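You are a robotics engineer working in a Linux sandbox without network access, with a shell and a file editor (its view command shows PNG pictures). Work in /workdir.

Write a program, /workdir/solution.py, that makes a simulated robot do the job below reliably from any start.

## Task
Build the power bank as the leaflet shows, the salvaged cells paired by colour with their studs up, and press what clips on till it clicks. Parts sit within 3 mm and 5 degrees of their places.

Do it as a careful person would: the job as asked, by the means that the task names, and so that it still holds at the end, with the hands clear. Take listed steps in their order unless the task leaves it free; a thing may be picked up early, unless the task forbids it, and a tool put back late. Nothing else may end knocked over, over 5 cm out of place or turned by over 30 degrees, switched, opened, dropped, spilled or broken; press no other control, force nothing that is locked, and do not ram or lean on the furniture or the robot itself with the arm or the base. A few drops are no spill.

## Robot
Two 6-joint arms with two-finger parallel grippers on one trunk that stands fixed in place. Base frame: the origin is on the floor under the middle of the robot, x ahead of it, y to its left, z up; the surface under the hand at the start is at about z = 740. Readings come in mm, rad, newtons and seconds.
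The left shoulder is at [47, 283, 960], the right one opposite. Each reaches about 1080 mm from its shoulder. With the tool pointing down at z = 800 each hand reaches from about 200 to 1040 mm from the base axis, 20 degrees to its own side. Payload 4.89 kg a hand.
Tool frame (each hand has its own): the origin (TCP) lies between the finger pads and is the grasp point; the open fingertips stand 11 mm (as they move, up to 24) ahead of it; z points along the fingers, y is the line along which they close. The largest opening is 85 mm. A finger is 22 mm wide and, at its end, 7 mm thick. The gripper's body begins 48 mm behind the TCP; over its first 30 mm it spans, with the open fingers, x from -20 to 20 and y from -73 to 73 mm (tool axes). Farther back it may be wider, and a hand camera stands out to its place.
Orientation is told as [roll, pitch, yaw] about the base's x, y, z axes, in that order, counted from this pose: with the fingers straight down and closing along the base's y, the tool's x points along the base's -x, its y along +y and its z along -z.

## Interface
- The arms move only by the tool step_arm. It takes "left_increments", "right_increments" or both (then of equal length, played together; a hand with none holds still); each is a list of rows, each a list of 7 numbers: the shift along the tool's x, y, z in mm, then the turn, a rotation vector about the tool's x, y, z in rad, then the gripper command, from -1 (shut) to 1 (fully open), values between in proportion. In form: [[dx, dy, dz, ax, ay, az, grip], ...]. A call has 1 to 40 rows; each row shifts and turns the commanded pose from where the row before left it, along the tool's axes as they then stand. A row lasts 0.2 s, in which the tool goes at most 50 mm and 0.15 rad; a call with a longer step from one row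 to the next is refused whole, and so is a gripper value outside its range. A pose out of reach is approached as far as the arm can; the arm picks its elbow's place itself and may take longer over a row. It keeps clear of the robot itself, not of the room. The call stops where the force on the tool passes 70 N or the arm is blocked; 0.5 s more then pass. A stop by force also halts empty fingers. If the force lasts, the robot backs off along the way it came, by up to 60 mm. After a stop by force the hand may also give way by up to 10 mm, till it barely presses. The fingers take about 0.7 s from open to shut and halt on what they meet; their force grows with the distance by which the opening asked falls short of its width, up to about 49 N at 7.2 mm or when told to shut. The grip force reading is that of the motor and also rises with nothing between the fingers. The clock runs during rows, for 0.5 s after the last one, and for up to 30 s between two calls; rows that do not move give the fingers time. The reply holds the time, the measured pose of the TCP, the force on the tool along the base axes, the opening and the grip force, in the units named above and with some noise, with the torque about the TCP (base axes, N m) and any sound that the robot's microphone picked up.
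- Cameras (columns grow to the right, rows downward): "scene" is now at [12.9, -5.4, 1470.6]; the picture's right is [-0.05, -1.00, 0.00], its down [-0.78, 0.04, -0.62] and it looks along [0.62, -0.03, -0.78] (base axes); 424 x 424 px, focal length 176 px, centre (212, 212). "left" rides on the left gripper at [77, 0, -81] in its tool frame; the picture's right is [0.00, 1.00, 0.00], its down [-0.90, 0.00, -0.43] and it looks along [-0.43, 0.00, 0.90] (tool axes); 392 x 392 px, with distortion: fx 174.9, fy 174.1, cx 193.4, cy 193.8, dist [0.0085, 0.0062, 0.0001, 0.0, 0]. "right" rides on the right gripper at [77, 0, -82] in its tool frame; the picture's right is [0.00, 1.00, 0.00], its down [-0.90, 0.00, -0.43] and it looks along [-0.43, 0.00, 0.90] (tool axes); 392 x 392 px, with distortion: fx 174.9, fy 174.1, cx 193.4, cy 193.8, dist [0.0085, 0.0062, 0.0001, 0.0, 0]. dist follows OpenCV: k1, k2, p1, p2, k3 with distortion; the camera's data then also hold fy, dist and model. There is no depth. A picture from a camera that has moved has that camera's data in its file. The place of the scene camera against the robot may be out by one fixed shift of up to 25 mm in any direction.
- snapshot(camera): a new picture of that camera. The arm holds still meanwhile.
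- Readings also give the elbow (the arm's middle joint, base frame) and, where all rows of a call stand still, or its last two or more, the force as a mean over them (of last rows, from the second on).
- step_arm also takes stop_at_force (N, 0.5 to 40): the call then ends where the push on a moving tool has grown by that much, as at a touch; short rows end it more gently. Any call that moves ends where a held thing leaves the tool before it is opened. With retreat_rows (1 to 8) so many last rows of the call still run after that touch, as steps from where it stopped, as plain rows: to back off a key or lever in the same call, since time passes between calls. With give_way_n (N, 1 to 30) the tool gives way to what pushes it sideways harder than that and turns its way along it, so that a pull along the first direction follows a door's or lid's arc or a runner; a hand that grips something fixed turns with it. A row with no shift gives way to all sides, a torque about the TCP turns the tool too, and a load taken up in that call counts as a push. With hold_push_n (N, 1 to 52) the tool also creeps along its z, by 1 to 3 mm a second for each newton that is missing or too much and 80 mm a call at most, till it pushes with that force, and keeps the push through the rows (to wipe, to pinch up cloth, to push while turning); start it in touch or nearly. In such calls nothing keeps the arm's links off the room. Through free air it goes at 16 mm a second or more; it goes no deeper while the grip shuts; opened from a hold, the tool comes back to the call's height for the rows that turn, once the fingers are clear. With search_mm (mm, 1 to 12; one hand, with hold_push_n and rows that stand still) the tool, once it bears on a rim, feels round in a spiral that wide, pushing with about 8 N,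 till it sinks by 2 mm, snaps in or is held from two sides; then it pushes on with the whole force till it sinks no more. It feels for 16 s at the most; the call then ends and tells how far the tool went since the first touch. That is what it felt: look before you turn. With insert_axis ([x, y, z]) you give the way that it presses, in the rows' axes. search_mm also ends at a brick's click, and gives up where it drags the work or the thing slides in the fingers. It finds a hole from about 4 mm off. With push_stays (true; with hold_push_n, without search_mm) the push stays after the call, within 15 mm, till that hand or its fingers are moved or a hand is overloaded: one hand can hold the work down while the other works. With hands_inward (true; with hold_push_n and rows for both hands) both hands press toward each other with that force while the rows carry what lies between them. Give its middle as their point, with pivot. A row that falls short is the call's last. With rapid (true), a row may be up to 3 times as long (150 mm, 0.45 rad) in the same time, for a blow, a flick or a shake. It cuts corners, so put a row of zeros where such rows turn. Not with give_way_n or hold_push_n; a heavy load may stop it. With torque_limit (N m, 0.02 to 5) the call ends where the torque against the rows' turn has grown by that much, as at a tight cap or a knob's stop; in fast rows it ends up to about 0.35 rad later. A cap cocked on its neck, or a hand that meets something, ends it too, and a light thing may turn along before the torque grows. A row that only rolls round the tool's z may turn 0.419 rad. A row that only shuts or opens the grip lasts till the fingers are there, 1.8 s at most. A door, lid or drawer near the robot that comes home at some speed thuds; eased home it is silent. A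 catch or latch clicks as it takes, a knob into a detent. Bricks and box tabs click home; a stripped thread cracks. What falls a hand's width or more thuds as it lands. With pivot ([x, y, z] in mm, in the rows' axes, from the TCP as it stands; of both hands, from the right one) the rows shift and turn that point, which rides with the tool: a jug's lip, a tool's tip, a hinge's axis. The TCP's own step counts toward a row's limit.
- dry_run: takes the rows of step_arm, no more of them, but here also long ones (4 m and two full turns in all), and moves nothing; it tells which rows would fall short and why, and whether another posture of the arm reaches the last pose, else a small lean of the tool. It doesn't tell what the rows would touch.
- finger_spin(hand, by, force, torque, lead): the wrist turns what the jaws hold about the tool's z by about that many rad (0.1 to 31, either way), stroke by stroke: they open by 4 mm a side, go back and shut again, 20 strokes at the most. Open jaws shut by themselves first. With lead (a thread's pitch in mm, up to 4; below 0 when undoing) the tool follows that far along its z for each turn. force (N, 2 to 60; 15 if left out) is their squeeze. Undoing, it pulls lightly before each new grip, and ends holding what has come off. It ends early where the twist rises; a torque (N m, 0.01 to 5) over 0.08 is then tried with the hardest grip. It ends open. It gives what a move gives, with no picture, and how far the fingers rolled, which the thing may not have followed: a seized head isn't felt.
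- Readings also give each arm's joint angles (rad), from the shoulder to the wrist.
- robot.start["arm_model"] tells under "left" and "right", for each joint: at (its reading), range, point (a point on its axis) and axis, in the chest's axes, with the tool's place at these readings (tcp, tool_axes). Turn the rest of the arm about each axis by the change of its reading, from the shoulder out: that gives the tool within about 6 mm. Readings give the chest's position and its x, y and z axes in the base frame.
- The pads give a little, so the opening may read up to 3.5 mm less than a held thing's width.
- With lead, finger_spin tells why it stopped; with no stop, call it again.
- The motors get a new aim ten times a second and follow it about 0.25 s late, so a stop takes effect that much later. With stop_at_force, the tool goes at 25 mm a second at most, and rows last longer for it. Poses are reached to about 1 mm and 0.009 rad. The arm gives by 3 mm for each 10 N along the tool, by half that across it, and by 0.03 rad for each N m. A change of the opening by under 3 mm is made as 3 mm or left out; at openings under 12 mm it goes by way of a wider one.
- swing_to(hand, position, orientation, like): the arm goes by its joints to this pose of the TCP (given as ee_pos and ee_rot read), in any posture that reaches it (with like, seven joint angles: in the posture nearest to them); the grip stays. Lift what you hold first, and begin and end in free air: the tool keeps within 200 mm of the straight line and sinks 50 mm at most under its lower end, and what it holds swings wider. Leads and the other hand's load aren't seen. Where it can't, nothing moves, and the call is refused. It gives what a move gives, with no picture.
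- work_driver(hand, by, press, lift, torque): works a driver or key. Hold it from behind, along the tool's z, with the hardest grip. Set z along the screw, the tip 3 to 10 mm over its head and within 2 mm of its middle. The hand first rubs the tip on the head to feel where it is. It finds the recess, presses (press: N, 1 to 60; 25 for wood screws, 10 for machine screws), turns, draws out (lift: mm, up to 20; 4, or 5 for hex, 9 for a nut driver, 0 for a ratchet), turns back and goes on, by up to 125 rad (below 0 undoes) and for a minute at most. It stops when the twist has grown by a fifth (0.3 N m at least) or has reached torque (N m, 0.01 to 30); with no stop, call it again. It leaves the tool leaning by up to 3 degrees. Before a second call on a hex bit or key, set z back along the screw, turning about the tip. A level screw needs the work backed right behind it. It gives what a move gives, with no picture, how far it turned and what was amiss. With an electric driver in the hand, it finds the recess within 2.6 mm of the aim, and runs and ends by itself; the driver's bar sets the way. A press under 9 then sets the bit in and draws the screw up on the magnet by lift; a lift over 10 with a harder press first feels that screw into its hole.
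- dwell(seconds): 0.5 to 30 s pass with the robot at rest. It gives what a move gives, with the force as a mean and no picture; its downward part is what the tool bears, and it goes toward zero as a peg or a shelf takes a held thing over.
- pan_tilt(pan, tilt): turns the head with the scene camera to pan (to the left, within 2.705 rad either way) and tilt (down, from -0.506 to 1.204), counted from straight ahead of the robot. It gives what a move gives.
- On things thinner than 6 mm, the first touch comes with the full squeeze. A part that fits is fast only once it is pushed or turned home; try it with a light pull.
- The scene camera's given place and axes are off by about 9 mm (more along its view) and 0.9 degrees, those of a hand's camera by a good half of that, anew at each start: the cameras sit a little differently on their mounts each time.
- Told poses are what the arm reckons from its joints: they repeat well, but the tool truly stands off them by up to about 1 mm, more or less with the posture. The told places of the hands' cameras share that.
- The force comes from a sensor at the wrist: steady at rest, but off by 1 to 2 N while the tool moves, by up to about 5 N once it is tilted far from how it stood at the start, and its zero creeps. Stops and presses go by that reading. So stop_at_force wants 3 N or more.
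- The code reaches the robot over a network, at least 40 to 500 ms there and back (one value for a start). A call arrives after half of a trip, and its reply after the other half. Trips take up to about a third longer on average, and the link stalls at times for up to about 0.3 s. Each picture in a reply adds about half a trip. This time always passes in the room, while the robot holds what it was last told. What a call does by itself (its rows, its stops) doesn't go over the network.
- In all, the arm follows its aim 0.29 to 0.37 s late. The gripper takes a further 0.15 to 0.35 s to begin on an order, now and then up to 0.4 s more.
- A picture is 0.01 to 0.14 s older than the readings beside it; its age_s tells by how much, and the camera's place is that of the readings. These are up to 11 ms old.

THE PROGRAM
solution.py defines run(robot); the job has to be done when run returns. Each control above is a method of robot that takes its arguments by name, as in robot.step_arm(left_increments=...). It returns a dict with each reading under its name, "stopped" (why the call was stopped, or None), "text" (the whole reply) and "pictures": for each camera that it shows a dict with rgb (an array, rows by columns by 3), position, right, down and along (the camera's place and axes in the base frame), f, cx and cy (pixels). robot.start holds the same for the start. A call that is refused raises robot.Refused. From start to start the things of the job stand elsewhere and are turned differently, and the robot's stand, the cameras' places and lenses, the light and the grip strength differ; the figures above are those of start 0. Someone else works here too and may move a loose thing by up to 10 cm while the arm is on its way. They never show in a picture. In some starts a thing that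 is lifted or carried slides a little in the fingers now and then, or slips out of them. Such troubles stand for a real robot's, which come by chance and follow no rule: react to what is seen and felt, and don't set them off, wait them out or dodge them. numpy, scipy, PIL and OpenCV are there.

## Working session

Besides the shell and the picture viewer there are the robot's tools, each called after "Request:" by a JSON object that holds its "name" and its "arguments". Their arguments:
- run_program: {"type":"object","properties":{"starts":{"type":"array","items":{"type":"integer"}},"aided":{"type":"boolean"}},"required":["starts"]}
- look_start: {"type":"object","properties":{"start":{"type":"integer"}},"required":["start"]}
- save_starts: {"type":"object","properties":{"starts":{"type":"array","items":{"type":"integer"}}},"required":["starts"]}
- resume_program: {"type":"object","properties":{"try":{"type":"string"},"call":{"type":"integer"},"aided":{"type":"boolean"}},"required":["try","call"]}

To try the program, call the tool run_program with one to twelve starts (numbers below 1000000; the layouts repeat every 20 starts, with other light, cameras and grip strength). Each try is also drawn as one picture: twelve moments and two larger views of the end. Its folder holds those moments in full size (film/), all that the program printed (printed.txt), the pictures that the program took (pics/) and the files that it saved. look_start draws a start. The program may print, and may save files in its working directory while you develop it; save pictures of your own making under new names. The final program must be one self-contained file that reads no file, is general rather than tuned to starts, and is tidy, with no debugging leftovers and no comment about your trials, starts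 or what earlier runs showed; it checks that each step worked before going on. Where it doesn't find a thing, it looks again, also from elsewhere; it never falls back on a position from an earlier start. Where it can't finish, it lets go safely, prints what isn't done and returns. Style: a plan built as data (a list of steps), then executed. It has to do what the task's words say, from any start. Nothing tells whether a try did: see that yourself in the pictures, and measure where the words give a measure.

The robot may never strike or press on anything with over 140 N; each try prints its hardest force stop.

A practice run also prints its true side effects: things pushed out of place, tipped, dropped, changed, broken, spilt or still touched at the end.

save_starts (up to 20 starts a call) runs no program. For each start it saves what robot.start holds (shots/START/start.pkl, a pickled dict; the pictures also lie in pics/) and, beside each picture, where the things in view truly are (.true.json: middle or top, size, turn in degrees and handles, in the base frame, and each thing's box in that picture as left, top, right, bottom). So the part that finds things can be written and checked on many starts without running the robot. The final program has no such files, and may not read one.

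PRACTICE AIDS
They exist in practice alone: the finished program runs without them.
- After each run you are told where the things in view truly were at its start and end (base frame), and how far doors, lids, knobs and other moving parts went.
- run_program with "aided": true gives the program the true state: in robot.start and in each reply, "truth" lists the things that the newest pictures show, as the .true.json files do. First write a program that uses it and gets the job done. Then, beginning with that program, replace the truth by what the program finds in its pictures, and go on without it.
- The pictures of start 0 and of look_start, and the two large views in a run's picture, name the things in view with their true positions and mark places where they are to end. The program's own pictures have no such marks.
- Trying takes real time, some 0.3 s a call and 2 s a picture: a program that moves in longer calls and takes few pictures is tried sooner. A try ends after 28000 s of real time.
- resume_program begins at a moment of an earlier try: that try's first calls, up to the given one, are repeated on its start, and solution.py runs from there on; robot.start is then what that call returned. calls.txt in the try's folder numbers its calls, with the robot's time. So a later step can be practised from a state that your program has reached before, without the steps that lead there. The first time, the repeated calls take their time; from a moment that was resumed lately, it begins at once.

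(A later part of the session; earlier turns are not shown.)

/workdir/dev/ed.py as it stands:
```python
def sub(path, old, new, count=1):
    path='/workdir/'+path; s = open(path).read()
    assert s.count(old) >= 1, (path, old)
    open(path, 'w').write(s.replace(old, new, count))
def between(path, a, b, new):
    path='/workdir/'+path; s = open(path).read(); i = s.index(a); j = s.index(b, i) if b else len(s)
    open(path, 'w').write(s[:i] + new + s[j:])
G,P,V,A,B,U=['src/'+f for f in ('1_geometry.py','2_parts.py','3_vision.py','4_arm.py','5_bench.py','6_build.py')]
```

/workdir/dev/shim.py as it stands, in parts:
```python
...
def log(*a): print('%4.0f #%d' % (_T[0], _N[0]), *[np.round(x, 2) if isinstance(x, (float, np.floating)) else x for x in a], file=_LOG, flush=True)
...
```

Request:
{"name": "run_program", "arguments": {"starts": [0,1,2,3,4,5,8,10], "aided": true}}

```text
start 0: the program ran to its end; ended at 831 s after 397 calls; force stops 0; side effects: none; picture: runs/018_start0/film.png
truly, at the start (base frame, mm): green round cell middle [577.0, 244.0, 778.0], turned -47.0 degrees; green round cell middle [669.0, 119.0, 778.0], turned -23.0 degrees; pink round cell middle [600.0, 283.0, 778.0], turned -109.0 degrees; pink round cell middle [559.0, 160.0, 778.0], turned -90.0 degrees; blue round cell middle [672.0, 259.0, 778.0], turned -100.0 degrees; blue round cell middle [630.0, 192.0, 778.0], turned 39.0 degrees; white contact plate middle [764.0, 276.0, 751.0], turned -118.0 degrees; blue power board middle [640.0, -108.0, 755.0], turned -158.0 degrees; red fuse link middle [423.0, 119.0, 744.0], turned -153.0 degrees; orange power bank cover middle [666.0, -279.0, 775.0], turned -14.0 degrees; charge display middle [760.0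, -99.0, 750.0], turned -19.0 degrees; green power button middle [768.0, 192.0, 751.0], turned 176.0 degrees; white torch lens middle [791.0, -45.0, 753.0], turned -24.0 degrees; black carrying handle middle [552.0, -186.0, 752.0], turned 27.0 degrees; power bank base middle [649.0, 0.0, 757.0], turned -90.0 degrees; beige work board middle [759.0, 0.0, 747.0], turned -90.0 degrees
truly, at the end (base frame, mm): orange power bank cover middle [650.0, 1.0, 798.0], turned -90.0 degrees; charge display middle [726.0, -68.0, 750.0], turned -37.0 degrees; white torch lens middle [791.0, -45.0, 753.0], turned -24.0 degrees; black carrying handle middle [552.0, -186.0, 752.0], turned 27.0 degrees; black barrel plug middle [458.0, -504.0, 745.0], turned -90.0 degrees; black barrel plug middle [458.0, -556.0, 745.0], turned -90.0 degrees; black lead middle [352.0, -530.0, 742.0]; blue slim plug middle [457.0, -620.0, 744.0], turned -90.0 degrees; blue lead middle [352.0, -646.0, 742.0]; blue wide plug middle [458.0, -672.0, 744.0], turned -90.0 degrees; red slim plug middle [457.0, -736.0, 744.0], turned -90.0 degrees
green cell: the green cell slipped out of the fingers
display: the display slipped out of the fingers
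display: the display is not between the fingers
display: the display is not between the fingers
display: the display is not between the fingers
Not done: display, button, lens, handle

start 1: the program ran to its end; ended at 1183 s after 563 calls; force stops 0; side effects: none; picture: runs/018_start1/film.png
truly, at the start (base frame, mm): green round cell middle [544.0, 206.0, 778.0], turned 23.0 degrees; green round cell middle [619.0, 180.0, 778.0], turned 109.0 degrees; pink round cell middle [593.0, 277.0, 778.0], turned -101.0 degrees; pink round cell middle [509.0, 160.0, 778.0], turned -90.0 degrees; blue round cell middle [649.0, 239.0, 778.0], turned -13.0 degrees; blue round cell middle [582.0, 141.0, 778.0], turned -54.0 degrees; white contact plate middle [717.0, 231.0, 751.0], turned 113.0 degrees; blue power board middle [482.0, -283.0, 755.0], turned 76.0 degrees; red fuse link middle [445.0, 289.0, 748.0], turned 107.0 degrees; orange power bank cover middle [711.0, -139.0, 775.0], turned -92.0 degrees; charge display middle [555.0, -109.0, 750.0], turned 142.0 degrees; green power button middle [545.0, 30.0, 751.0], turned -91.0 degrees; white torch lens middle [441.0, -211.0, 750.0], turned -69.0 degrees; black carrying handle middle [642.0, -264.0, 752.0], turned 102.0 degrees; power bank base middle [599.0, 0.0, 757.0], turned -90.0 degrees; beige work board middle [709.0, 0.0, 747.0], turned -90.0 degrees
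truly, at the end (base frame, mm): orange power bank cover middle [601.0, 3.0, 798.0], turned -90.0 degrees; charge display middle [588.0, 37.0, 837.0], turned -90.0 degrees; green power button middle [588.0, -3.0, 837.0], turned -121.0 degrees; white torch lens middle [441.0, -211.0, 750.0], turned -69.0 degrees; black carrying handle middle [642.0, -264.0, 752.0], turned 102.0 degrees; black barrel plug middle [408.0, -504.0, 745.0], turned -90.0 degrees; black barrel plug middle [408.0, -556.0, 745.0], turned -90.0 degrees; black lead middle [302.0, -530.0, 742.0]; blue slim plug middle [407.0, -620.0, 744.0], turned -90.0 degrees; blue wide plug middle [408.0, -672.0, 744.0], turned -90.0 degrees; blue lead middle [302.0, -646.0, 742.0]; red slim plug middle [407.0, -736.0, 744.0], turned -90.0 degrees
cover: the cover slipped out of the fingers
lens: the lens is not between the fingers
lens: the lens is not between the fingers
lens: the lens is not between the fingers
lens: the lens is not between the fingers
Not done: lens, handle

start 2: the program ran to its end; ended at 913 s after 500 calls; force stops 0; side effects: none; picture: runs/018_start2/film.png
truly, at the start (base frame, mm): green round cell middle [509.0, 115.0, 778.0], turned -90.0 degrees; green round cell middle [640.0, 8.0, 778.0], turned 93.0 degrees; pink round cell middle [559.0, 200.0, 778.0], turned -32.0 degrees; pink round cell middle [509.0, 60.0, 778.0], turned -90.0 degrees; blue round cell middle [680.0, 160.0, 778.0], turned -55.0 degrees; blue round cell middle [574.0, 96.0, 778.0], turned 118.0 degrees; white contact plate middle [714.0, 90.0, 751.0], turned -90.0 degrees; blue power board middle [543.0, -223.0, 755.0], turned -48.0 degrees; red fuse link middle [440.0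, 20.0, 747.0], turned -114.0 degrees; orange power bank cover middle [691.0, -362.0, 775.0], turned 8.0 degrees; charge display middle [470.0, -156.0, 750.0], turned 179.0 degrees; green power button middle [441.0, -97.0, 745.0], turned 134.0 degrees; white torch lens middle [551.0, -284.0, 753.0], turned -16.0 degrees; black carrying handle middle [694.0, -171.0, 752.0], turned 88.0 degrees; power bank base middle [599.0, -100.0, 757.0], turned -90.0 degrees; black barrel plug middle [408.0, -604.0, 745.0], turned -90.0 degrees
truly, at the end (base frame, mm): orange power bank cover middle [601.0, -101.0, 798.0], turned -89.0 degrees; charge display middle [588.0, -67.0, 837.0], turned -89.0 degrees; green power button middle [588.0, -107.0, 837.0], turned 102.0 degrees; white torch lens middle [589.0, -141.0, 839.0], turned -17.0 degrees; black carrying handle middle [618.0, -101.0, 843.0], turned 90.0 degrees; black barrel plug middle [408.0, -604.0, 745.0], turned -90.0 degrees; black barrel plug middle [408.0, -656.0, 745.0], turned -90.0 degrees; black lead middle [302.0, -630.0, 742.0]; blue slim plug middle [407.0, -720.0, 744.0], turned -90.0 degrees; blue wide plug middle [408.0, -772.0, 744.0], turned -90.0 degrees; blue lead middle [303.0, -746.0, 742.0]
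The power bank is built.

start 3: the program ran to its end; ended at 939 s after 488 calls; force stops 0; side effects: none; picture: runs/018_start3/film.png
truly, at the start (base frame, mm): green round cell middle [582.0, 163.0, 778.0], turned 70.0 degrees; green round cell middle [676.0, 40.0, 778.0], turned -26.0 degrees; pink round cell middle [605.0, 238.0, 778.0], turned -141.0 degrees; pink round cell middle [561.0, 49.0, 778.0], turned -90.0 degrees; blue round cell middle [667.0, 193.0, 778.0], turned -15.0 degrees; blue round cell middle [597.0, 106.0, 778.0], turned -15.0 degrees; white contact plate middle [693.0, 297.0, 751.0], turned -127.0 degrees; blue power board middle [720.0, -133.0, 755.0], turned -34.0 degrees; red fuse link middle [523.0, 86.0, 750.0], turned 77.0 degrees; orange power bank cover middle [761.0, -313.0, 775.0], turned 104.0 degrees; charge display middle [517.0, -291.0, 750.0], turned -148.0 degrees; green power button middle [549.0, -60.0, 751.0], turned -90.0 degrees; white torch lens middle [573.0, -162.0, 753.0], turned 82.0 degrees; black carrying handle middle [646.0, -294.0, 752.0], turned -170.0 degrees; black barrel plug middle [458.0, -554.0, 745.0], turned -90.0 degrees; power bank base middle [649.0, -50.0, 757.0], turned -90.0 degrees
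truly, at the end (base frame, mm): orange power bank cover middle [653.0, -52.0, 798.0], turned -90.0 degrees; charge display middle [640.0, -18.0, 837.0], turned -90.0 degrees; green power button middle [640.0, -58.0, 837.0], turned -119.0 degrees; white torch lens middle [640.0, -92.0, 839.0], turned 48.0 degrees; black carrying handle middle [670.0, -52.0, 843.0], turned 90.0 degrees; black barrel plug middle [458.0, -554.0, 745.0], turned -90.0 degrees; black barrel plug middle [458.0, -606.0, 745.0], turned -90.0 degrees; black lead middle [352.0, -580.0, 742.0]; blue slim plug middle [457.0, -670.0, 744.0], turned -90.0 degrees; blue lead middle [353.0, -696.0, 742.0]; blue wide plug middle [458.0, -722.0, 744.0], turned -90.0 degrees; red slim plug middle [457.0, -786.0, 744.0], turned -90.0 degrees
button: the button slipped out of the fingers
The power bank is built.

start 4: the program ran to its end; ended at 1096 s after 498 calls; force stops 0; side effects: none; picture: runs/018_start4/film.png
truly, at the start (base frame, mm): green round cell middle [559.0, 265.0, 778.0], turned -90.0 degrees; green round cell middle [682.0, 237.0, 778.0], turned -96.0 degrees; pink round cell middle [601.0, 448.0, 772.0], turned 46.0 degrees; pink round cell middle [559.0, 210.0, 778.0], turned -90.0 degrees; blue round cell middle [681.0, 308.0, 778.0], turned -109.0 degrees; blue round cell middle [598.0, 192.0, 778.0], turned -166.0 degrees; white contact plate middle [559.0, 107.0, 751.0], turned 132.0 degrees; blue power board middle [551.0, -247.0, 755.0], turned -106.0 degrees; red fuse link middle [489.0, 196.0, 744.0], turned 87.0 degrees; orange power bank cover middle [765.0, -67.0, 775.0], turned -98.0 degrees; charge display middle [510.0, -149.0,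 750.0], turned -7.0 degrees; green power button middle [641.0, 256.0, 751.0], turned -174.0 degrees; white torch lens middle [654.0, -249.0, 753.0], turned -44.0 degrees; black carrying handle middle [632.0, -79.0, 752.0], turned 61.0 degrees; power bank base middle [649.0, 50.0, 757.0], turned -90.0 degrees; beige work board middle [759.0, 50.0, 747.0], turned -90.0 degrees
truly, at the end (base frame, mm): orange power bank cover middle [653.0, 52.0, 798.0], turned -91.0 degrees; charge display middle [641.0, 86.0, 838.0], turned -91.0 degrees; green power button middle [640.0, 46.0, 837.0], turned -173.0 degrees; white torch lens middle [639.0, 12.0, 839.0], turned -9.0 degrees; black carrying handle middle [670.0, 51.0, 843.0], turned 89.0 degrees; black barrel plug middle [458.0, -454.0, 745.0], turned -90.0 degrees; black barrel plug middle [458.0, -506.0, 745.0], turned -90.0 degrees; black lead middle [352.0, -480.0, 742.0]; blue slim plug middle [457.0, -570.0, 744.0], turned -90.0 degrees; blue wide plug middle [458.0, -622.0, 744.0], turned -90.0 degrees; blue lead middle [352.0, -596.0, 742.0]; red slim plug middle [457.0, -686.0, 744.0], turned -90.0 degrees
The power bank is built.

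start 5: the program ran to its end; ended at 949 s after 541 calls; force stops 0; side effects: none; picture: runs/018_start5/film.png
truly, at the start (base frame, mm): green round cell middle [559.0, 165.0, 778.0], turned -90.0 degrees; green round cell middle [713.0, 16.0, 778.0], turned -113.0 degrees; pink round cell middle [672.0, 197.0, 778.0], turned 112.0 degrees; pink round cell middle [622.0, 147.0, 778.0], turned -8.0 degrees; blue round cell middle [711.0, 173.0, 778.0], turned 37.0 degrees; blue round cell middle [654.0, 63.0, 778.0], turned 29.0 degrees; white contact plate middle [755.0, 93.0, 751.0], turned 168.0 degrees; blue power board middle [529.0, -233.0, 755.0], turned -4.0 degrees; red fuse link middle [430.0, -26.0, 744.0], turned 112.0 degrees; orange power bank cover middle [747.0, -174.0, 775.0], turned 88.0 degrees; charge display middle [768.0, -324.0, 750.0], turned -114.0 degrees; green power button middle [744.0, 215.0, 751.0], turned -124.0 degrees; white torch lens middle [627.0, -141.0, 753.0], turned -95.0 degrees; black carrying handle middle [561.0, -348.0, 752.0], turned 103.0 degrees; power bank base middle [649.0, -50.0, 757.0], turned -90.0 degrees; beige work board middle [759.0, -50.0, 747.0], turned -90.0 degrees
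truly, at the end (base frame, mm): orange power bank cover middle [652.0, -50.0, 798.0], turned -90.0 degrees; charge display middle [639.0, -16.0, 837.0], turned -90.0 degrees; green power button middle [639.0, -56.0, 837.0], turned -151.0 degrees; white torch lens middle [639.0, -90.0, 839.0], turned -128.0 degrees; black carrying handle middle [669.0, -50.0, 843.0], turned 90.0 degrees; black barrel plug middle [458.0, -554.0, 745.0], turned -90.0 degrees; black barrel plug middle [458.0, -606.0, 745.0], turned -90.0 degrees; black lead middle [352.0, -580.0, 742.0]; blue slim plug middle [457.0, -670.0, 744.0], turned -90.0 degrees; blue lead middle [353.0, -696.0, 742.0]; blue wide plug middle [458.0, -722.0, 744.0], turned -90.0 degrees; red slim plug middle [457.0, -786.0, 744.0], turned -90.0 degrees
The power bank is built.

start 8: the program ran to its end; ended at 816 s after 489 calls; force stops 0; side effects: none; picture: runs/018_start8/film.png
truly, at the start (base frame, mm): green round cell middle [537.0, 204.0, 778.0], turned -69.0 degrees; green round cell middle [661.0, 127.0, 778.0], turned 50.0 degrees; pink round cell middle [582.0, 352.0, 772.0], turned -107.0 degrees; pink round cell middle [509.0, 160.0, 778.0], turned -90.0 degrees; blue round cell middle [716.0, 249.0, 778.0], turned -179.0 degrees; blue round cell middle [570.0, 132.0, 778.0], turned 13.0 degrees; white contact plate middle [472.0, 301.0, 751.0], turned 66.0 degrees; blue power board middle [459.0, -157.0, 755.0], turned -124.0 degrees; red fuse link middle [464.0, 55.0, 750.0], turned 57.0 degrees; orange power bank cover middle [459.0, -278.0, 775.0], turned 0.0 degrees; charge display middle [701.0, -272.0, 750.0], turned -69.0 degrees; green power button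 middle [659.0, -44.0, 751.0], turned 27.0 degrees; white torch lens middle [717.0, -140.0, 753.0], turned 91.0 degrees; black carrying handle middle [459.0, -229.0, 752.0], turned 0.0 degrees; leaflet middle [868.0, 0.0, 879.0], turned -90.0 degrees; power bank base middle [599.0, 0.0, 757.0], turned -90.0 degrees
truly, at the end (base frame, mm): orange power bank cover middle [601.0, 1.0, 798.0], turned -90.0 degrees; charge display middle [588.0, 35.0, 837.0], turned -90.0 degrees; green power button middle [659.0, -44.0, 751.0], turned 27.0 degrees; white torch lens middle [717.0, -140.0, 753.0], turned 91.0 degrees; black carrying handle middle [459.0, -229.0, 752.0], turned 0.0 degrees; black barrel plug middle [408.0, -504.0, 745.0], turned -90.0 degrees; black barrel plug middle [408.0, -556.0, 745.0], turned -90.0 degrees; black lead middle [302.0, -530.0, 742.0]; blue slim plug middle [407.0, -620.0, 744.0], turned -90.0 degrees; blue wide plug middle [408.0, -672.0, 744.0], turned -90.0 degrees; blue lead middle [302.0, -646.0, 742.0]; red slim plug middle [407.0, -736.0, 744.0], turned -90.0 degrees
green cell: the green cell slipped out of the fingers
pink cell: the pink cell slipped out of the fingers
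pink cell: the pink cell slipped out of the fingers
button: the button is not between the fingers
button: the button is not between the fingers
button: the button is not between the fingers
button: the button is not between the fingers
Not done: button, lens, handle

start 10: the program ran to its end; ended at 835 s after 443 calls; force stops 0; side effects: none; picture: runs/018_start10/film.png
truly, at the start (base frame, mm): green round cell middle [609.0, 315.0, 778.0], turned -90.0 degrees; green round cell middle [762.0, 274.0, 778.0], turned -115.0 degrees; pink round cell middle [666.0, 473.0, 749.0], turned 179.0 degrees; pink round cell middle [645.0, 295.0, 778.0], turned -128.0 degrees; blue round cell middle [729.0, 315.0, 778.0], turned -90.0 degrees; blue round cell middle [705.0, 224.0, 778.0], turned -164.0 degrees; white contact plate middle [738.0, 400.0, 751.0], turned -47.0 degrees; blue power board middle [782.0, -157.0, 755.0], turned 147.0 degrees; red fuse link middle [540.0, 268.0, 747.0], turned -99.0 degrees; orange power bank cover middle [621.0, -204.0, 775.0], turned 15.0 degrees; charge display middle [645.0, -125.0, 750.0], turned -123.0 degrees; green power button middle [780.0, 134.0, 751.0], turned -16.0 degrees; white torch lens middle [679.0, -72.0, 753.0], turned 65.0 degrees; black carrying handle middle [864.0, -169.0, 752.0], turned -45.0 degrees; power bank base middle [699.0, 100.0, 757.0], turned -90.0 degrees; beige work board middle [809.0, 100.0, 747.0], turned -90.0 degrees
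truly, at the end (base frame, mm): white contact plate middle [701.0, 118.0, 814.0], turned -92.0 degrees; orange power bank cover middle [701.0, 101.0, 798.0], turned -91.0 degrees; white torch lens middle [679.0, -72.0, 753.0], turned 65.0 degrees; black carrying handle middle [864.0, -169.0, 752.0], turned -45.0 degrees; black lead middle [402.0, -430.0, 742.0]; black barrel plug middle [508.0, -456.0, 745.0], turned -90.0 degrees; blue lead middle [402.0, -546.0, 742.0]; blue slim plug middle [507.0, -520.0, 744.0], turned -90.0 degrees; black barrel plug middle [508.0, -404.0, 745.0], turned -90.0 degrees; blue wide plug middle [508.0, -572.0, 744.0], turned -90.0 degrees; red slim plug middle [507.0, -636.0, 744.0], turned -90.0 degrees
button: the button is not between the fingers
button: the button is not between the fingers
button: the button is not between the fingers
button: the button is not between the fingers
Not done: button, lens, handle
```

```bash
cd /workdir; for s in 0 1 8 10; do echo "-- $s"; grep -B7 -m1 "not between" runs/018_start$s/log.txt | cut -c1-200; done
```

```text
-- 0
 757 #361    fit locate_work 2 moved [ 0.1  0.  -0. ] [0. 0. 0.]
 757 #361    rate locate_work merit 11590 share 0.88 outline 0.98
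 757 #361 work r [649.9   0.8 746. ][  0.    0.  -89.9] [([650.0, 1.0, 757.0], -90.0, 0)]
 757 #361 pick r [726.1 -68.  772.2][ -0.   -0.  -37.5] 32
 764 #363    arm r [6] [726.4, -68.3, 772.6] F [0.0, 0.2, 0.6] w 32.4 
 764 #364    fit pick 1 moved [ 0.2  0.5 -0. ] [-0.   0.  -0.1]
 764 #364    rate pick merit 6 share 0.01 outline 0.25
 766 #365 !! TROUBLE in pick the display is not between the fingers
-- 1
1111 #530    rec lens 0.42/0.83 [(154, 0), (176, 169), (173, 103)]
1111 #530 examine lens 2 [ 441.2 -209.5  749.9] [ -0.  -22.2  -0.7] [([441.0, -211.0, 750.0], -69.0, 23)]
1111 #530 shift_aside
1111 #530 pick r [ 438.5 -206.4  770.8][-10.9  -4.3  28.3] 33.89
1118 #532    arm r [6] [438.8, -206.2, 771.5] F [0.0, 0.1, -0.6] w 33.5 
1118 #533    fit pick 1 moved [-0.7 -0.1 -0. ] [-0.   0.  -0.1]
1118 #533    rate pick merit -175 share -0.47 outline 0.95
1121 #534 !! TROUBLE in pick the lens is not between the fingers
-- 8
 717 #432 ==== STEP button 11
 724 #436    rec button 0.66/1.00 [(113, 0), (119, 90), (111, 90)]
 724 #436 examine button 2 [659.8 -44.  751.2] [ 0.  -0.  -0.8] [([659.0, -44.0, 751.0], 27.0, 0)]
 724 #436 pick r [659.8 -44.  773.8][ 0.  -0.  -0.8] 28
 730 #438    arm r [6] [659.5, -44.2, 773.4] F [-0.6, -0.2, -0.2] w 28.0 
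 730 #439    fit pick 1 moved [0. 0. 0.] [0. 0. 0.]
 730 #439    rate pick merit 0 share 0.00 outline 0.00
 732 #440 !! TROUBLE in pick the button is not between the fingers
-- 10
 742 #393    fit locate_work 2 moved [-1.1  0.5  0.3] [-0.  -0.  -0.3]
 742 #393    rate locate_work merit 10164 share 0.78 outline 0.90
 742 #393 work l [699.6 101.8 746. ][  0.    0.  -91.3] [([701.0, 101.0, 757.0], -91.0, 0)]
 742 #393 pick l [778.8 134.6 773.6][-0.  -0.   1.2] 28
 750 #396    arm l [6] [778.8, 134.5, 773.0] F [0.4, 0.4, -0.7] w 28.4 
 750 #397    fit pick 1 moved [0. 0. 0.] [0. 0. 0.]
 750 #397    rate pick merit 0 share 0.00 outline 0.00
 752 #398 !! TROUBLE in pick the button is not between the fingers
```

```bash
cd /workdir; for s in 0 1 3 8; do echo "-- $s"; grep -B3 -A12 "slipped" runs/018_start$s/log.txt | grep -E "held|left the tool|examine|TROUBLE|grip|stock|turn_over|shift|line_up|pass_on$" | sed -E 's/; the commanded pose.*//' | cut -c1-190; done
```

```text
-- 0
 149 #70 grip l 18.0 off [ 0.1  0.  -0.2][ 0.   0.1 -0. ]
 149 #71    held green cell truth-exp in tool [ 0.  -0.4 -1.1] tilt 1 yaw -47.0 [  0.3   0.1 -14.6]
 151 #72    arm l [] [577.3, 244.1, 853.3] F [-0.4, -0.1, -0.8] w 15.2 stopped in row 5 (left hand): the held thing left the tool
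 151 #72 !! TROUBLE in play the green cell slipped out of the fingers
 161 #77 examine green cell 2 [576.2 245.4 777.8] [ 0.  -0.   7.1] [([576.0, 245.0, 778.0], -47.0, 0), ([662.0, 44.0, 781.0], -34.0, 0)]
 737 #351 line_up
 739 #352    arm r [] [705.3, -39.3, 890.2] F [-0.1, 0.3, 0.5] w 15.6 heard: thud | stopped in row 7 (right hand): the held thing left the tool
 739 #352 !! TROUBLE in play the display slipped out of the fingers
 748 #357 examine display 2 [726.1 -68.  750.7] [ -0.   -0.  -37.5] [([726.0, -68.0, 750.0], -37.0, 0)]
-- 1
 795 #386    arm l [] [687.7, 345.8, 983.5] F [0.3, -0.2, 0.0] w 54.8 heard: thud | stopped in row 12 (left hand): the held thing left the tool
 795 #386 !! TROUBLE in play the cover slipped out of the fingers
 813 #394 examine cover 0 [688.8 346.3 775.2] [  -0.     0.  -154.4] [([684.0, 277.0, 775.0], -164.0, 90)]
 844 #411 stock 5 han(641,-262|88) dis(556,-107|71) but(545,31|88) len(441,-208|82) cov(683,279|94)
 860 #416 examine cover 2 [682.5 279.6 775.5] [ -90.     0.  -164.2] [([684.0, 277.0, 775.0], -164.0, 90)]
-- 3
 744 #386 grip r 13.5 off [-0.2  0.   0.3][-0.  0. -0.]
 744 #387    held button truth-exp in tool [ 0.3 -0.4  0.5] tilt 0 yaw -90.0 [0.1 0.1 0.2]
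 746 #388    arm r [] [549.0, -58.4, 804.3] F [0.4, -0.2, -1.2] w 10.9 stopped in row 5 (right hand): the held thing left the tool
 746 #388 !! TROUBLE in play the button slipped out of the fingers
 755 #393 examine button 2 [549.2 -57.7 751. ] [-0.   0.   0.9] [([549.0, -59.0, 751.0], -89.0, 0)]
-- 8
 117 #69 grip l 18.4 off [-0.3  0.  -0.1][ 0.  -0.3  0. ]
 117 #70    held green cell truth-exp in tool [ 0.6 -0.5 -0.7] tilt 0 yaw -69.0 [ 0.3  0.  -9. ]
 119 #71    arm l [] [536.8, 204.1, 853.3] F [0.0, 0.2, -0.2] w 15.2 stopped in row 5 (left hand): the held thing left the tool
 119 #71 !! TROUBLE in play the green cell slipped out of the fingers
 128 #76 examine green cell 2 [537.6 204.8 778.1] [-0.  -0.  27.4] [([537.0, 205.0, 778.0], -72.0, 0), ([612.0, 44.0, 781.0], 15.0, 0)]
 229 #142 grip l 18.4 off [-0.6  0.   0.3][0.  0.2 0. ]
 229 #143    held pink cell truth-exp in tool [ 0.9 -0.1 -1.4] tilt 0 yaw -107.0 [-0.2 -0.   1. ]
 230 #144    arm l [] [581.7, 352.2, 847.8] F [-0.1, -0.3, 0.4] w 14.8 stopped in row 5 (left hand): the held thing left the tool
 230 #144 !! TROUBLE in play the pink cell slipped out of the fingers
 239 #149 examine pink cell 2 [582.8 352.5 771.6] [-0.  -0.  -7.1] [([582.0, 352.0, 772.0], -107.0, 0), ([612.0, 17.0, 781.0], -141.0, 0)]
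 254 #157 grip l 18.4 off [0.5 0.  0.2][0.  0.1 0. ]
 254 #158    held pink cell truth-exp in tool [ 0.8 -0.2 -1.3] tilt 1 yaw -107.0 [ 0.1 -0.  -7.1]
 255 #159    arm l [] [583.5, 352.7, 847.6] F [-0.2, -0.1, 0.0] w 14.4 stopped in row 5 (left hand): the held thing left the tool
 255 #159 !! TROUBLE in play the pink cell slipped out of the fingers
 264 #164 examine pink cell 2 [583.9 354.1 771.7] [-0.  -0.   9.1] [([583.0, 354.0, 772.0], -105.0, 0), ([612.0, 17.0, 781.0], -141.0, 0)]
```

```bash
cd /workdir; cat > dev/sum.py <<'EOF'
import sys,re,glob
for run in sys.argv[1:]:
    out=[]; cur=None
    for l in open(run+'/log.txt'):
        t=l.split(None,2)[2].strip() if len(l.split())>2 else ''
        if t.startswith('==== STEP'): cur=[t.split()[2][:4]+':']; out.append(cur)
        if cur is None: continue
        if t.startswith('lower'): z=float(re.findall(r'-?[\d.]+',t)[-1]); cur.append(('v' if 'True' in t else 'X%.0f'%z))
        m=re.match(r'arm \w \[(12|24|34|40)\]',t)
        if m: cur.append(m.group(1)+('*' if 'snap' in t else ''))
        elif 'snap' in t: cur.append('*')
        if t in('shift_aside','turn_over','survey','push_home'): cur.append(t[:4].upper())
        if 'TROUBLE' in t: cur.append('!'+' '.join(t.split()[-4:]))
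        if t.startswith('rate sits'):
            s,o=float(t.split()[5]),float(t.split()[7])
            if (s+2*o)/3<.55: cur.append('q%.2f'%((s+2*o)/3))
    print(run.split('/')[-1][4:],' '.join(c[0]+','.join(c[1:]) for c in out if c[1:]!=['v','PUSH']))
EOF
python3 dev/sum.py runs/018_*; awk '/STEP cover/{c++} c==1' runs/018_start1/log.txt | cut -c1-170 | sed -n 1,60p
```

```text
start0 gree:!out of the fingers boar:v,12,24* plat:v,12,24,34,40 fuse:v,12* cove:v,12* disp:!out of the fingers disp:!not between the fingers disp:!not between the fingers disp:!not between the fingers
start1 gree:X20,X20,X20,v,PUSH boar:v,12,24,34* plat:v,12,24,34,40 fuse:SHIF,v,12* cove:12,X7,12,X6,12,X58,12,X5,12,X5,!out of the fingers cove:SURV,12,v,12* disp:SHIF,v,12,24,34* butt:v,12,24* lens:SHIF,!not between the fingers lens:SHIF,!not between the fingers lens:SHIF,!not between the fingers lens:SHIF,!not between the fingers
start10 boar:v,12,24,34*,q0.53 plat:v,12,24,34,40 fuse:SHIF,v,12* cove:v,12,24* disp:v,12,24,34* butt:!not between the fingers butt:!not between the fingers butt:!not between the fingers butt:!not between the fingers
start2 boar:SHIF,v,12,24* plat:v,12,24,34,40 fuse:SHIF,v,12* cove:v,12,24* disp:v,12,24,34* butt:SHIF,v,12,24,34* lens:v,12,24,34* hand:v,12*
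start3 gree:v,PUSH,12,24,34,40 gree:v,PUSH,12,24,34,40 boar:v,12,24,34* plat:SHIF,v,12,24,34,40 fuse:v,12* cove:v,12,24* disp:v,12,24,34* butt:!out of the fingers butt:v,12,24* lens:v,12* hand:v,12,24*
start4 boar:v,12,24,34* plat:v,12,24,34,40 fuse:SHIF,v,12* cove:v,12,24* disp:v,12,24,34,40,v,12,24* butt:v,12,24,34* lens:v,12* hand:v,12,24*
start5 boar:SHIF,v,12,24,34* plat:v,12,24,34,40 fuse:v,12* cove:SURV,SURV,v,12,24* disp:v,12,24* butt:v,12,24* lens:v,12,24* hand:v,12,24*
start8 gree:!out of the fingers pink:!out of the fingers pink:!out of the fingers pink:X21,X21,X21,v,PUSH blue:X20,X20,X19,v,PUSH boar:v,12,24* plat:v,12,24,34,40 fuse:*,v cove:v,12,24* disp:v,12,24,34* butt:!not between the fingers butt:!not between the fingers butt:!not between the fingers butt:!not between the fingers
 616 #312 ==== STEP cover 9
 630 #317    rec cover 0.89/0.94 [(10757, 0), (10486, 180), (10422, 180)]
 638 #321    rec cover 0.92/0.95 [(11060, 0), (10859, 180), (10854, 180)]
 638 #321    rec handle 0.84/0.86 [(879, 0), (-13, 180)]
 638 #321 examine cover 4 [ 712.  -137.4  775.2] [ 90.   0. -92.] [([711.0, -139.0, 775.0], -92.0, 90)]
 638 #321 pick r [713.7 -87.4 784. ][ 0. -0. 88.] 85.0
 647 #323    arm r [6] [713.9, -87.7, 784.7] F [0.2, 0.3, 0.1] w 84.8 
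 647 #324    fit pick 1 moved [-0.  -1.   0.2] [0.  0.  0.1]
 647 #324    rate pick merit 16754 share 0.97 outline 0.87
 647 #324    fit pick 5 moved [-0.  -0.1 -0. ] [0. 0. 0.]
 650 #325 grip r 72.5 off [-0.2  0.   0.7][ 0. -0.  0.]
 650 #326    held cover truth-exp in tool [1.3 0.1 0.6] tilt 90 yaw -92.0 [ 90.3  -0.5 -91.9]
 652 #327 pass_on
 660 #330    held cover truth-exp in tool [ 0.9 -0.3  0.9] tilt 45 yaw 179.0 [ 44.8  -0.1 179.8]
 666 #332    held cover truth-exp in tool [ 0.9 -0.3  0.9] tilt 45 yaw 179.0 [ 44.8  -0.1 179.8]
 666 #332    fit pass_on 2 moved [-1.6  0.7 -0.9] [-0.  -0.1 -0.8]
 666 #332    rate pass_on merit 9629 share 0.85 outline 0.95
 674 #334    arm l [6] [549.2, 22.0, 926.9] F [1.0, 2.3, 1.0] w 72.5 
 676 #335 grip l 58.0 off [-0.5  0.   0.9][0.  0.1 0. ]
 676 #336    held cover truth-exp in tool [-0.7  0.1  0.2] tilt 45 yaw 179.0 [ 44.9  -0.  178.9]
 676 #336    held cover truth-exp in tool [ 0.9 -0.3  0.9] tilt 45 yaw 179.0 [ 44.8  -0.1 179.8]
 684 #339 insert l
 684 #339 line_up
 688 #341    held cover truth-exp in tool [ 0.2 -0.5 -0.2] tilt 0 yaw -90.0 [  0.    0.1 -90.2]
 688 #341    fit line_up 1 moved [-0.6  0.8 -0.2] [ 0.2  0.  -0.2]
 688 #341    fit line_up 1 moved [-0.6  0.8 -0.2] [ 0.2 -0.  -0.2]
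 688 #341    fit line_up 1 moved [-0.1  0.2 -0. ] [-0.   0.   0.1]
 695 #343    arm l [5] [601.7, -0.2, 835.4] F [-0.1, -0.2, 1.2] w 58.0 stopped in row 24 (left hand): force
 697 #344    arm l [12] [601.4, -0.6, 834.9] F [0.3, -0.1, 1.1] w 58.0 stopped in row 6 (left hand): force
 697 #344 lower False [ 0.2 -0.7  6.6]
 707 #347    arm l [5] [600.3, -0.2, 838.9] F [0.2, 0.6, -0.3] w 58.0 stopped in row 23 (left hand): force
 709 #348    arm l [12] [600.7, -0.8, 834.7] F [0.6, 0.3, 1.3] w 58.0 stopped in row 8 (left hand): force
 709 #348 lower False [ 0.7 -0.9  6.4]
 719 #354    arm l [5] [602.4, 0.1, 888.3] F [0.2, 0.2, 1.3] w 58.0 stopped in row 6 (left hand): force
 721 #355    arm l [12] [603.3, 0.3, 886.8] F [0.5, -0.1, 0.6] w 58.0 stopped in row 6 (left hand): force
 721 #355 lower False [ 0.9  0.2 58.5]
 730 #358    arm l [5] [601.1, -1.3, 833.9] F [-1.2, 0.3, 1.1] w 58.0 stopped in row 25 (left hand): force
 732 #359    arm l [12] [601.1, -1.3, 833.7] F [-0.1, 0.1, 1.7] w 58.0 stopped in row 5 (left hand): force
 732 #359 lower False [-0.1 -0.2  5.4]
 746 #365    arm l [5] [601.2, 0.9, 834.4] F [0.5, -1.2, 1.7] w 58.0 stopped in row 24 (left hand): force
 748 #366    arm l [12] [600.9, 0.1, 833.4] F [1.1, -3.2, 1.0] w 58.0 stopped in row 6 (left hand): force
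 748 #366 lower False [-0.3 -1.2  5.1]
 753 #369    held cover truth-exp in tool [ 0.4 -0.3  3.3] tilt 12 yaw -120.0 [  -0.3   12.2 -120.5]
 758 #371    held cover truth-exp in tool [ 0.4 -0.6  2.6] tilt 12 yaw 120.0 [ -0.1  12.1 119.9]
 758 #371    fit locate_work 2 moved [0.3 0.9 0. ] [0. 0. 0.]
 758 #371    rate locate_work merit -3558 share -0.92 outline 0.28
 758 #371    rec base -0.92/0.20 [(-2646, 0), (-2891, 179), (-2979, 180)]
 764 #373    held cover truth-exp in tool [-0.2 -1.   2.7] tilt 0 yaw 180.0 [ -0.    0.  179.6]
 767 #375    held cover truth-exp in tool [-0.1 -0.6  6.2] tilt 0 yaw 180.0 [  0.1   0.  179.6]
 773 #378    held cover truth-exp in tool [0.2 0.  6. ] tilt 0 yaw -180.0 [  -0.1    0.2 -179.9]
 776 #380    held cover truth-exp in tool [0.2 0.  7. ] tilt 0 yaw -180.0 [  -0.1    0.2 -179.9]
 784 #383    held cover truth-exp in tool [ 0.6 -0.6  6.6] tilt 12 yaw -120.0 [  -0.1   12.3 -120.4]
 789 #385    held cover truth-exp in tool [ 1.2 -0.2 12.8] tilt 12 yaw 120.0 [  0.1  12.3 119.7]
 789 #385    fit locate_work 2 moved [-0.5 -1.3  0.1] [0.  0.  0.5]
 789 #385    rate locate_work merit -3647 share -0.93 outline 0.31
 789 #385    rec base -0.89/0.13 [(-2863, 0), (-3091, 180), (-3220, 180)]
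 795 #386    arm l [] [687.7, 345.8, 983.5] F [0.3, -0.2, 0.0] w 54.8 heard: thud | stopped in row 12 (left hand): the held thing left the tool; the commanded pose is now
 795 #386 !! TROUBLE in play the cover slipped out of the fingers
 795 #386 free_hands
```

```bash
cd /workdir; cat > dev/sum2.py <<'EOF'
import sys,re,numpy as np
N=lambda s:[float(x) for x in re.findall(r'-?\d+\.?\d*',s)]
for run in sys.argv[1:]:
    W=[];H=[]
    for l in open(run+'/log.txt'):
        t=l.split(None,2)[2].strip() if len(l.split())>2 else ''
        if t.startswith('==== STEP'): step=t.split()[-1]
        if t.startswith('work'):
            n=N(t)
            if len(n)>8: W.append('%s%s(%.1f,%.1f)'%(step,t[5],n[0]-n[6],n[1]-n[7]))
        if t.startswith('held'):
            n=N(t[t.index('['):])
            if abs(n[2])>2.3 or abs(n[0])>2: H.append('%s%s'%(t.split()[1][:3],n[:3]))
    print(run[-3:],' '.join(W)); print('    slid',' '.join(H))
EOF
python3 dev/sum2.py runs/018_start{1,3,4,8,10}; echo; awk '/STEP green/{c++} c==1||c==2' runs/018_start1/log.txt | grep -E "held|line_up 1|lower|grip" | cut -c1-130 | head -22; grep -E "\[(8|12|24|34|40)\]" runs/018_start3/log.txt | head -13 | cut -c1-90
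```

```text
rt1 0l(-0.2,1.6) 1l(0.1,1.5) 2l(-0.9,1.7) 3l(-0.8,1.9) 4l(-0.9,1.6) 5l(-0.7,1.7) 6l(-0.3,1.5) 7l(-0.5,0.8) 8l(-0.3,1.1) 9r(-0.3,1.5) 9r(-0.2,1.2) 10r(0.1,1.4) 11l(-0.4,1.3) 11l(-0.1,1.0)
    slid cov[0.4, -0.3, 3.3] cov[0.4, -0.6, 2.6] cov[-0.2, -1.0, 2.7] cov[-0.1, -0.6, 6.2] cov[0.2, 0.0, 6.0] cov[0.2, 0.0, 7.0] cov[0.6, -0.6, 6.6] cov[1.2, -0.2, 12.8]
rt3 0l(-0.3,0.4) 1l(0.1,1.0) 2l(0.0,0.8) 3l(0.2,1.0) 4l(0.1,0.8) 5l(-0.1,1.0) 6l(-0.3,0.9) 7l(0.1,0.4) 8l(-0.8,0.5) 9l(-0.2,0.3) 10r(-0.2,1.0) 10r(0.2,1.1) 11r(0.1,1.2) 11r(0.5,1.1) 12r(0.5,1.4) 13l(0.1,0.6) 13l(-0.5,0.5)
    slid 
rt4 0l(0.1,0.1) 1l(0.1,0.1) 2l(0.3,0.1) 3l(0.2,1.1) 4l(0.2,0.9) 5l(0.2,0.9) 6l(-0.3,0.9) 7l(0.4,0.6) 8l(0.0,0.4) 9l(0.0,0.4) 10r(0.1,0.4) 10r(-0.3,0.2) 11l(-0.4,0.2) 11l(0.2,0.1) 12r(0.3,0.1) 12r(0.4,0.2) 13l(0.2,0.1) 13l(-0.2,0.1)
    slid 
rt8 0l(0.7,0.2) 1l(0.7,0.2) 1l(0.7,0.4) 2l(0.5,0.4) 3l(0.7,0.4) 3l(0.7,0.2) 3l(0.8,0.3) 4l(0.7,0.3) 5l(0.9,0.5) 6l(1.1,0.2) 7l(0.5,-0.3) 8l(0.5,-0.2) 9r(0.5,-0.6) 9r(0.6,-0.2) 10r(0.2,-0.4) 11r(0.3,-0.4) 11r(0.3,-0.5) 11r(0.3,-0.6)
    slid 
t10 0l(-0.9,0.9) 1l(-0.8,0.8) 2l(-0.7,1.0) 3r(0.3,0.4) 3r(0.2,0.6) 4l(-0.8,1.1) 4l(-0.8,0.9) 5l(-0.9,1.0) 6l(-1.4,0.9) 7l(-0.6,0.7) 8l(-0.9,-0.1) 9r(0.2,-0.2) 9r(0.2,0.0) 10r(-0.3,0.4) 11l(-1.4,0.8) 11l(-1.2,0.8) 11l(-1.3,0.8) 11l(-1.2,0.9)
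    slid 

 102 #47 grip l 18.5 off [0.7 0.  0.2][0.  0.1 0. ]
 102 #48    held green cell truth-exp in tool [-0.4 -0.3 -0.7] tilt 1 yaw 109.0 [ 0.  -0.   6.9]
 107 #51    held green cell truth-exp in tool [-0.9 -1.1  0.1] tilt 2 yaw 102.0 [-0.1  0.1 -0. ]
 107 #51    fit line_up 1 moved [-0.   0.1  0.2] [-0.9  0.6 -0. ]
 107 #51    fit line_up 1 moved [-0.7  0.6 -0.7] [-0.1  3.2 -0. ]
 107 #51    fit line_up 1 moved [-0.2  0.2 -0.1] [ 0.  -0.   0.1]
 115 #56 lower True [-0.1  0.6 12. ]
 153 #75 grip l 18.5 off [0.1 0.  1.3][ 0.  -0.1  0. ]
 153 #76    held green cell truth-exp in tool [-0.4 -0.2 -1.2] tilt 1 yaw 23.0 [-0.  -0.   4.6]
 159 #79    held green cell truth-exp in tool [-0.5  0.2 -0.9] tilt 1 yaw -12.0 [  0.   -0.  -30.3]
 159 #79    fit line_up 1 moved [-0.1  0.4 -0. ] [-0.4  0.5  0.1]
 159 #79    fit line_up 1 moved [-2.   2.1  1.9] [ 0.   2.9 -0. ]
 159 #79    fit line_up 1 moved [ 0.3 -0.1 -0. ] [ 0. -0.  0.]
 162 #81 lower False [ 0.4  0.1 20. ]
 171 #87 lower False [-0.4 -0.3 19.9]
 176 #90 lower False [ 0.2  0.  20.1]
 185 #96 lower True [-0.5 -0.1 12.2]
 218 #113 grip l 18.5 off [ 0.2  0.  -0.2][ 0. -0.  0.]
 218 #114    held pink cell truth-exp in tool [-0.8 -0.3 -1.2] tilt 1 yaw -90.0 [-0.2 -0.  -4.2]
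 225 #117    held pink cell truth-exp in tool [-1.  -0.3 -1.1] tilt 1 yaw -146.0 [  0.1   0.2 -60.4]
 225 #117    fit line_up 1 moved [-0.3 -0.1  0.2] [-0.6  0.8  0.1]
 225 #117    fit line_up 1 moved [-1.3  1.5  3.7] [-1.5 -0.1  0. ]
 110 #55    arm l [8] [663.9, -6.3, 838.7] F [0.5, 0.3, 1.9] w 0.0 stopped in row 9 (left 
 112 #56    arm l [12] [663.5, -6.2, 838.6] F [0.4, 0.6, 2.6] w 0.0 stopped in row 6 (left
 114 #57    arm l [24] [664.0, -6.5, 838.7] F [0.7, 0.3, 2.9] w 0.0 stopped in row 11 (lef
 118 #58    arm l [34] [664.0, -6.7, 838.6] F [1.1, 0.3, 4.1] w 0.0 stopped in row 14 (lef
 120 #59    arm l [40] [665.7, -7.4, 838.5] F [0.2, -0.8, 6.4] w 0.0 stopped in row 9 (lef
 162 #83    arm l [8] [636.4, -6.5, 838.7] F [-0.3, -0.3, 2.9] w 0.0 stopped in row 9 (lef
 164 #84    arm l [12] [636.6, -6.6, 838.7] F [0.6, -0.2, 2.8] w 0.0 stopped in row 6 (lef
 167 #85    arm l [24] [636.7, -6.7, 838.6] F [0.8, -0.1, 2.9] w 0.0 stopped in row 10 (le
 170 #86    arm l [34] [637.4, -7.2, 838.4] F [0.7, -0.5, 4.7] w 0.0 stopped in row 15 (le
 173 #87    arm l [40] [637.7, -6.7, 838.3] F [0.2, 0.7, 5.3] w 0.0 stopped in row 9 (left
 216 #112    arm l [8] [664.2, -33.5, 838.6] F [-0.3, -0.4, 2.8] w 0.0 stopped in row 9 (l
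 262 #139    arm l [8] [636.6, -33.3, 838.6] F [0.2, 0.5, 3.1] w 0.0 stopped in row 9 (lef
 302 #162    arm l [8] [664.1, -60.0, 838.6] F [0.5, -0.4, 2.3] w 0.0 stopped in row 9 (le
```

```bash
cd /workdir; grep -E "stock|calibr" runs/018_start5/log.txt | cut -c1-330; awk '/STEP cover/{c++} c==1' runs/018_start5/log.txt | grep -E "rec|examine|survey" | cut -c1-170 | head -12; grep -E "^ *[0-9]+ #[0-9]+ stock" runs/018_start*/log.txt | awk '{print $1,$2,$3,$5}' | tr '\n' ';'
```

```text
  51 #35 calibrate True [649.9 -48.4 746. ][  0.    0.  -90.1] [([649.0, -50.0, 757.0], -90.0, 0)] ['[-2.6  5.9  5.8][0.4 0.4 0.2]', '[ 2.9  0.7 -8.3][-0.2  0.1 -0.1]']
  51 #35 stock 14 cov(747,-172|87) pla(755,94|77) gre(713,17|77) gre(560,166|59) pin(622,148|75) pin(672,198|63) blu(654,64|79) blu(711,174|67) boa(531,-232|87) han(562,-346|87) dis(768,-322|79) fus(430,-24|40) but(744,216|93) len(627,-139|67)
 560 #329 stock 4 han(561,-347|87) dis(768,-322|79) but(744,216|93) len(627,-139|67)
 583 #339 stock 4 han(561,-347|87) dis(768,-322|79) but(744,216|93) len(627,-139|67)
 604 #349 stock 5 cov(776,-128|92) han(562,-347|74) dis(768,-322|80) but(744,216|92) len(627,-140|66)
 525 #307    rec cover 0.33/0.13 [(3614, 0), (3588, 180), (2411, 180)]
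 533 #311    rec cover 0.31/0.10 [(3428, 0), (3330, 180), (2049, 180)]
 533 #311 examine cover 0 [ 747.8 -172.5  776.7] [ 92.3  -0.3 -91.8] [([776.0, -130.0, 775.0], 88.0, 90)]
 533 #311 survey
 583 #339 survey
 617 #353    rec cover 0.94/0.98 [(10814, 0), (10766, 180), (10557, 180)]
 625 #357    rec cover 0.92/0.95 [(10770, 0), (10697, 180), (10435, 180)]
 625 #357 examine cover 4 [ 774.9 -129.3  775.6] [90.   0.  88.4] [([776.0, -130.0, 775.0], 88.0, 90)]
 709 #400    rec display 0.62/1.00 [(660, 0), (423, 180), (-32, 180)]
 709 #400 examine display 2 [ 768.7 -322.8  750.4] [   0.    -0.  -113.8] [([768.0, -324.0, 750.0], -114.0, 0)]
 760 #432    rec button 0.87/1.00 [(168, 0), (164, 90), (157, 180)]
 760 #432 examine button 2 [744.8 216.5 751.4] [-0.   0.  -2.5] [([744.0, 215.0, 751.0], -124.0, 0)]
runs/018_start0/log.txt: 64 #35 14;runs/018_start1/log.txt: 61 #35 14;runs/018_start1/log.txt: 844 #411 5;runs/018_start10/log.txt: 54 #33 14;runs/018_start2/log.txt: 53 #35 14;runs/018_start3/log.txt: 59 #35 14;runs/018_start4/log.txt: 68 #35 13;runs/018_start4/log.txt: 134 #60 14;runs/018_start5/log.txt: 51 #35 14;runs/018_start5/log.txt: 560 #329 4;runs/018_start5/log.txt: 583 #339 4;runs/018_start5/log.txt: 604 #349 5;runs/018_start8/log.txt: 50 #35 14;
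```

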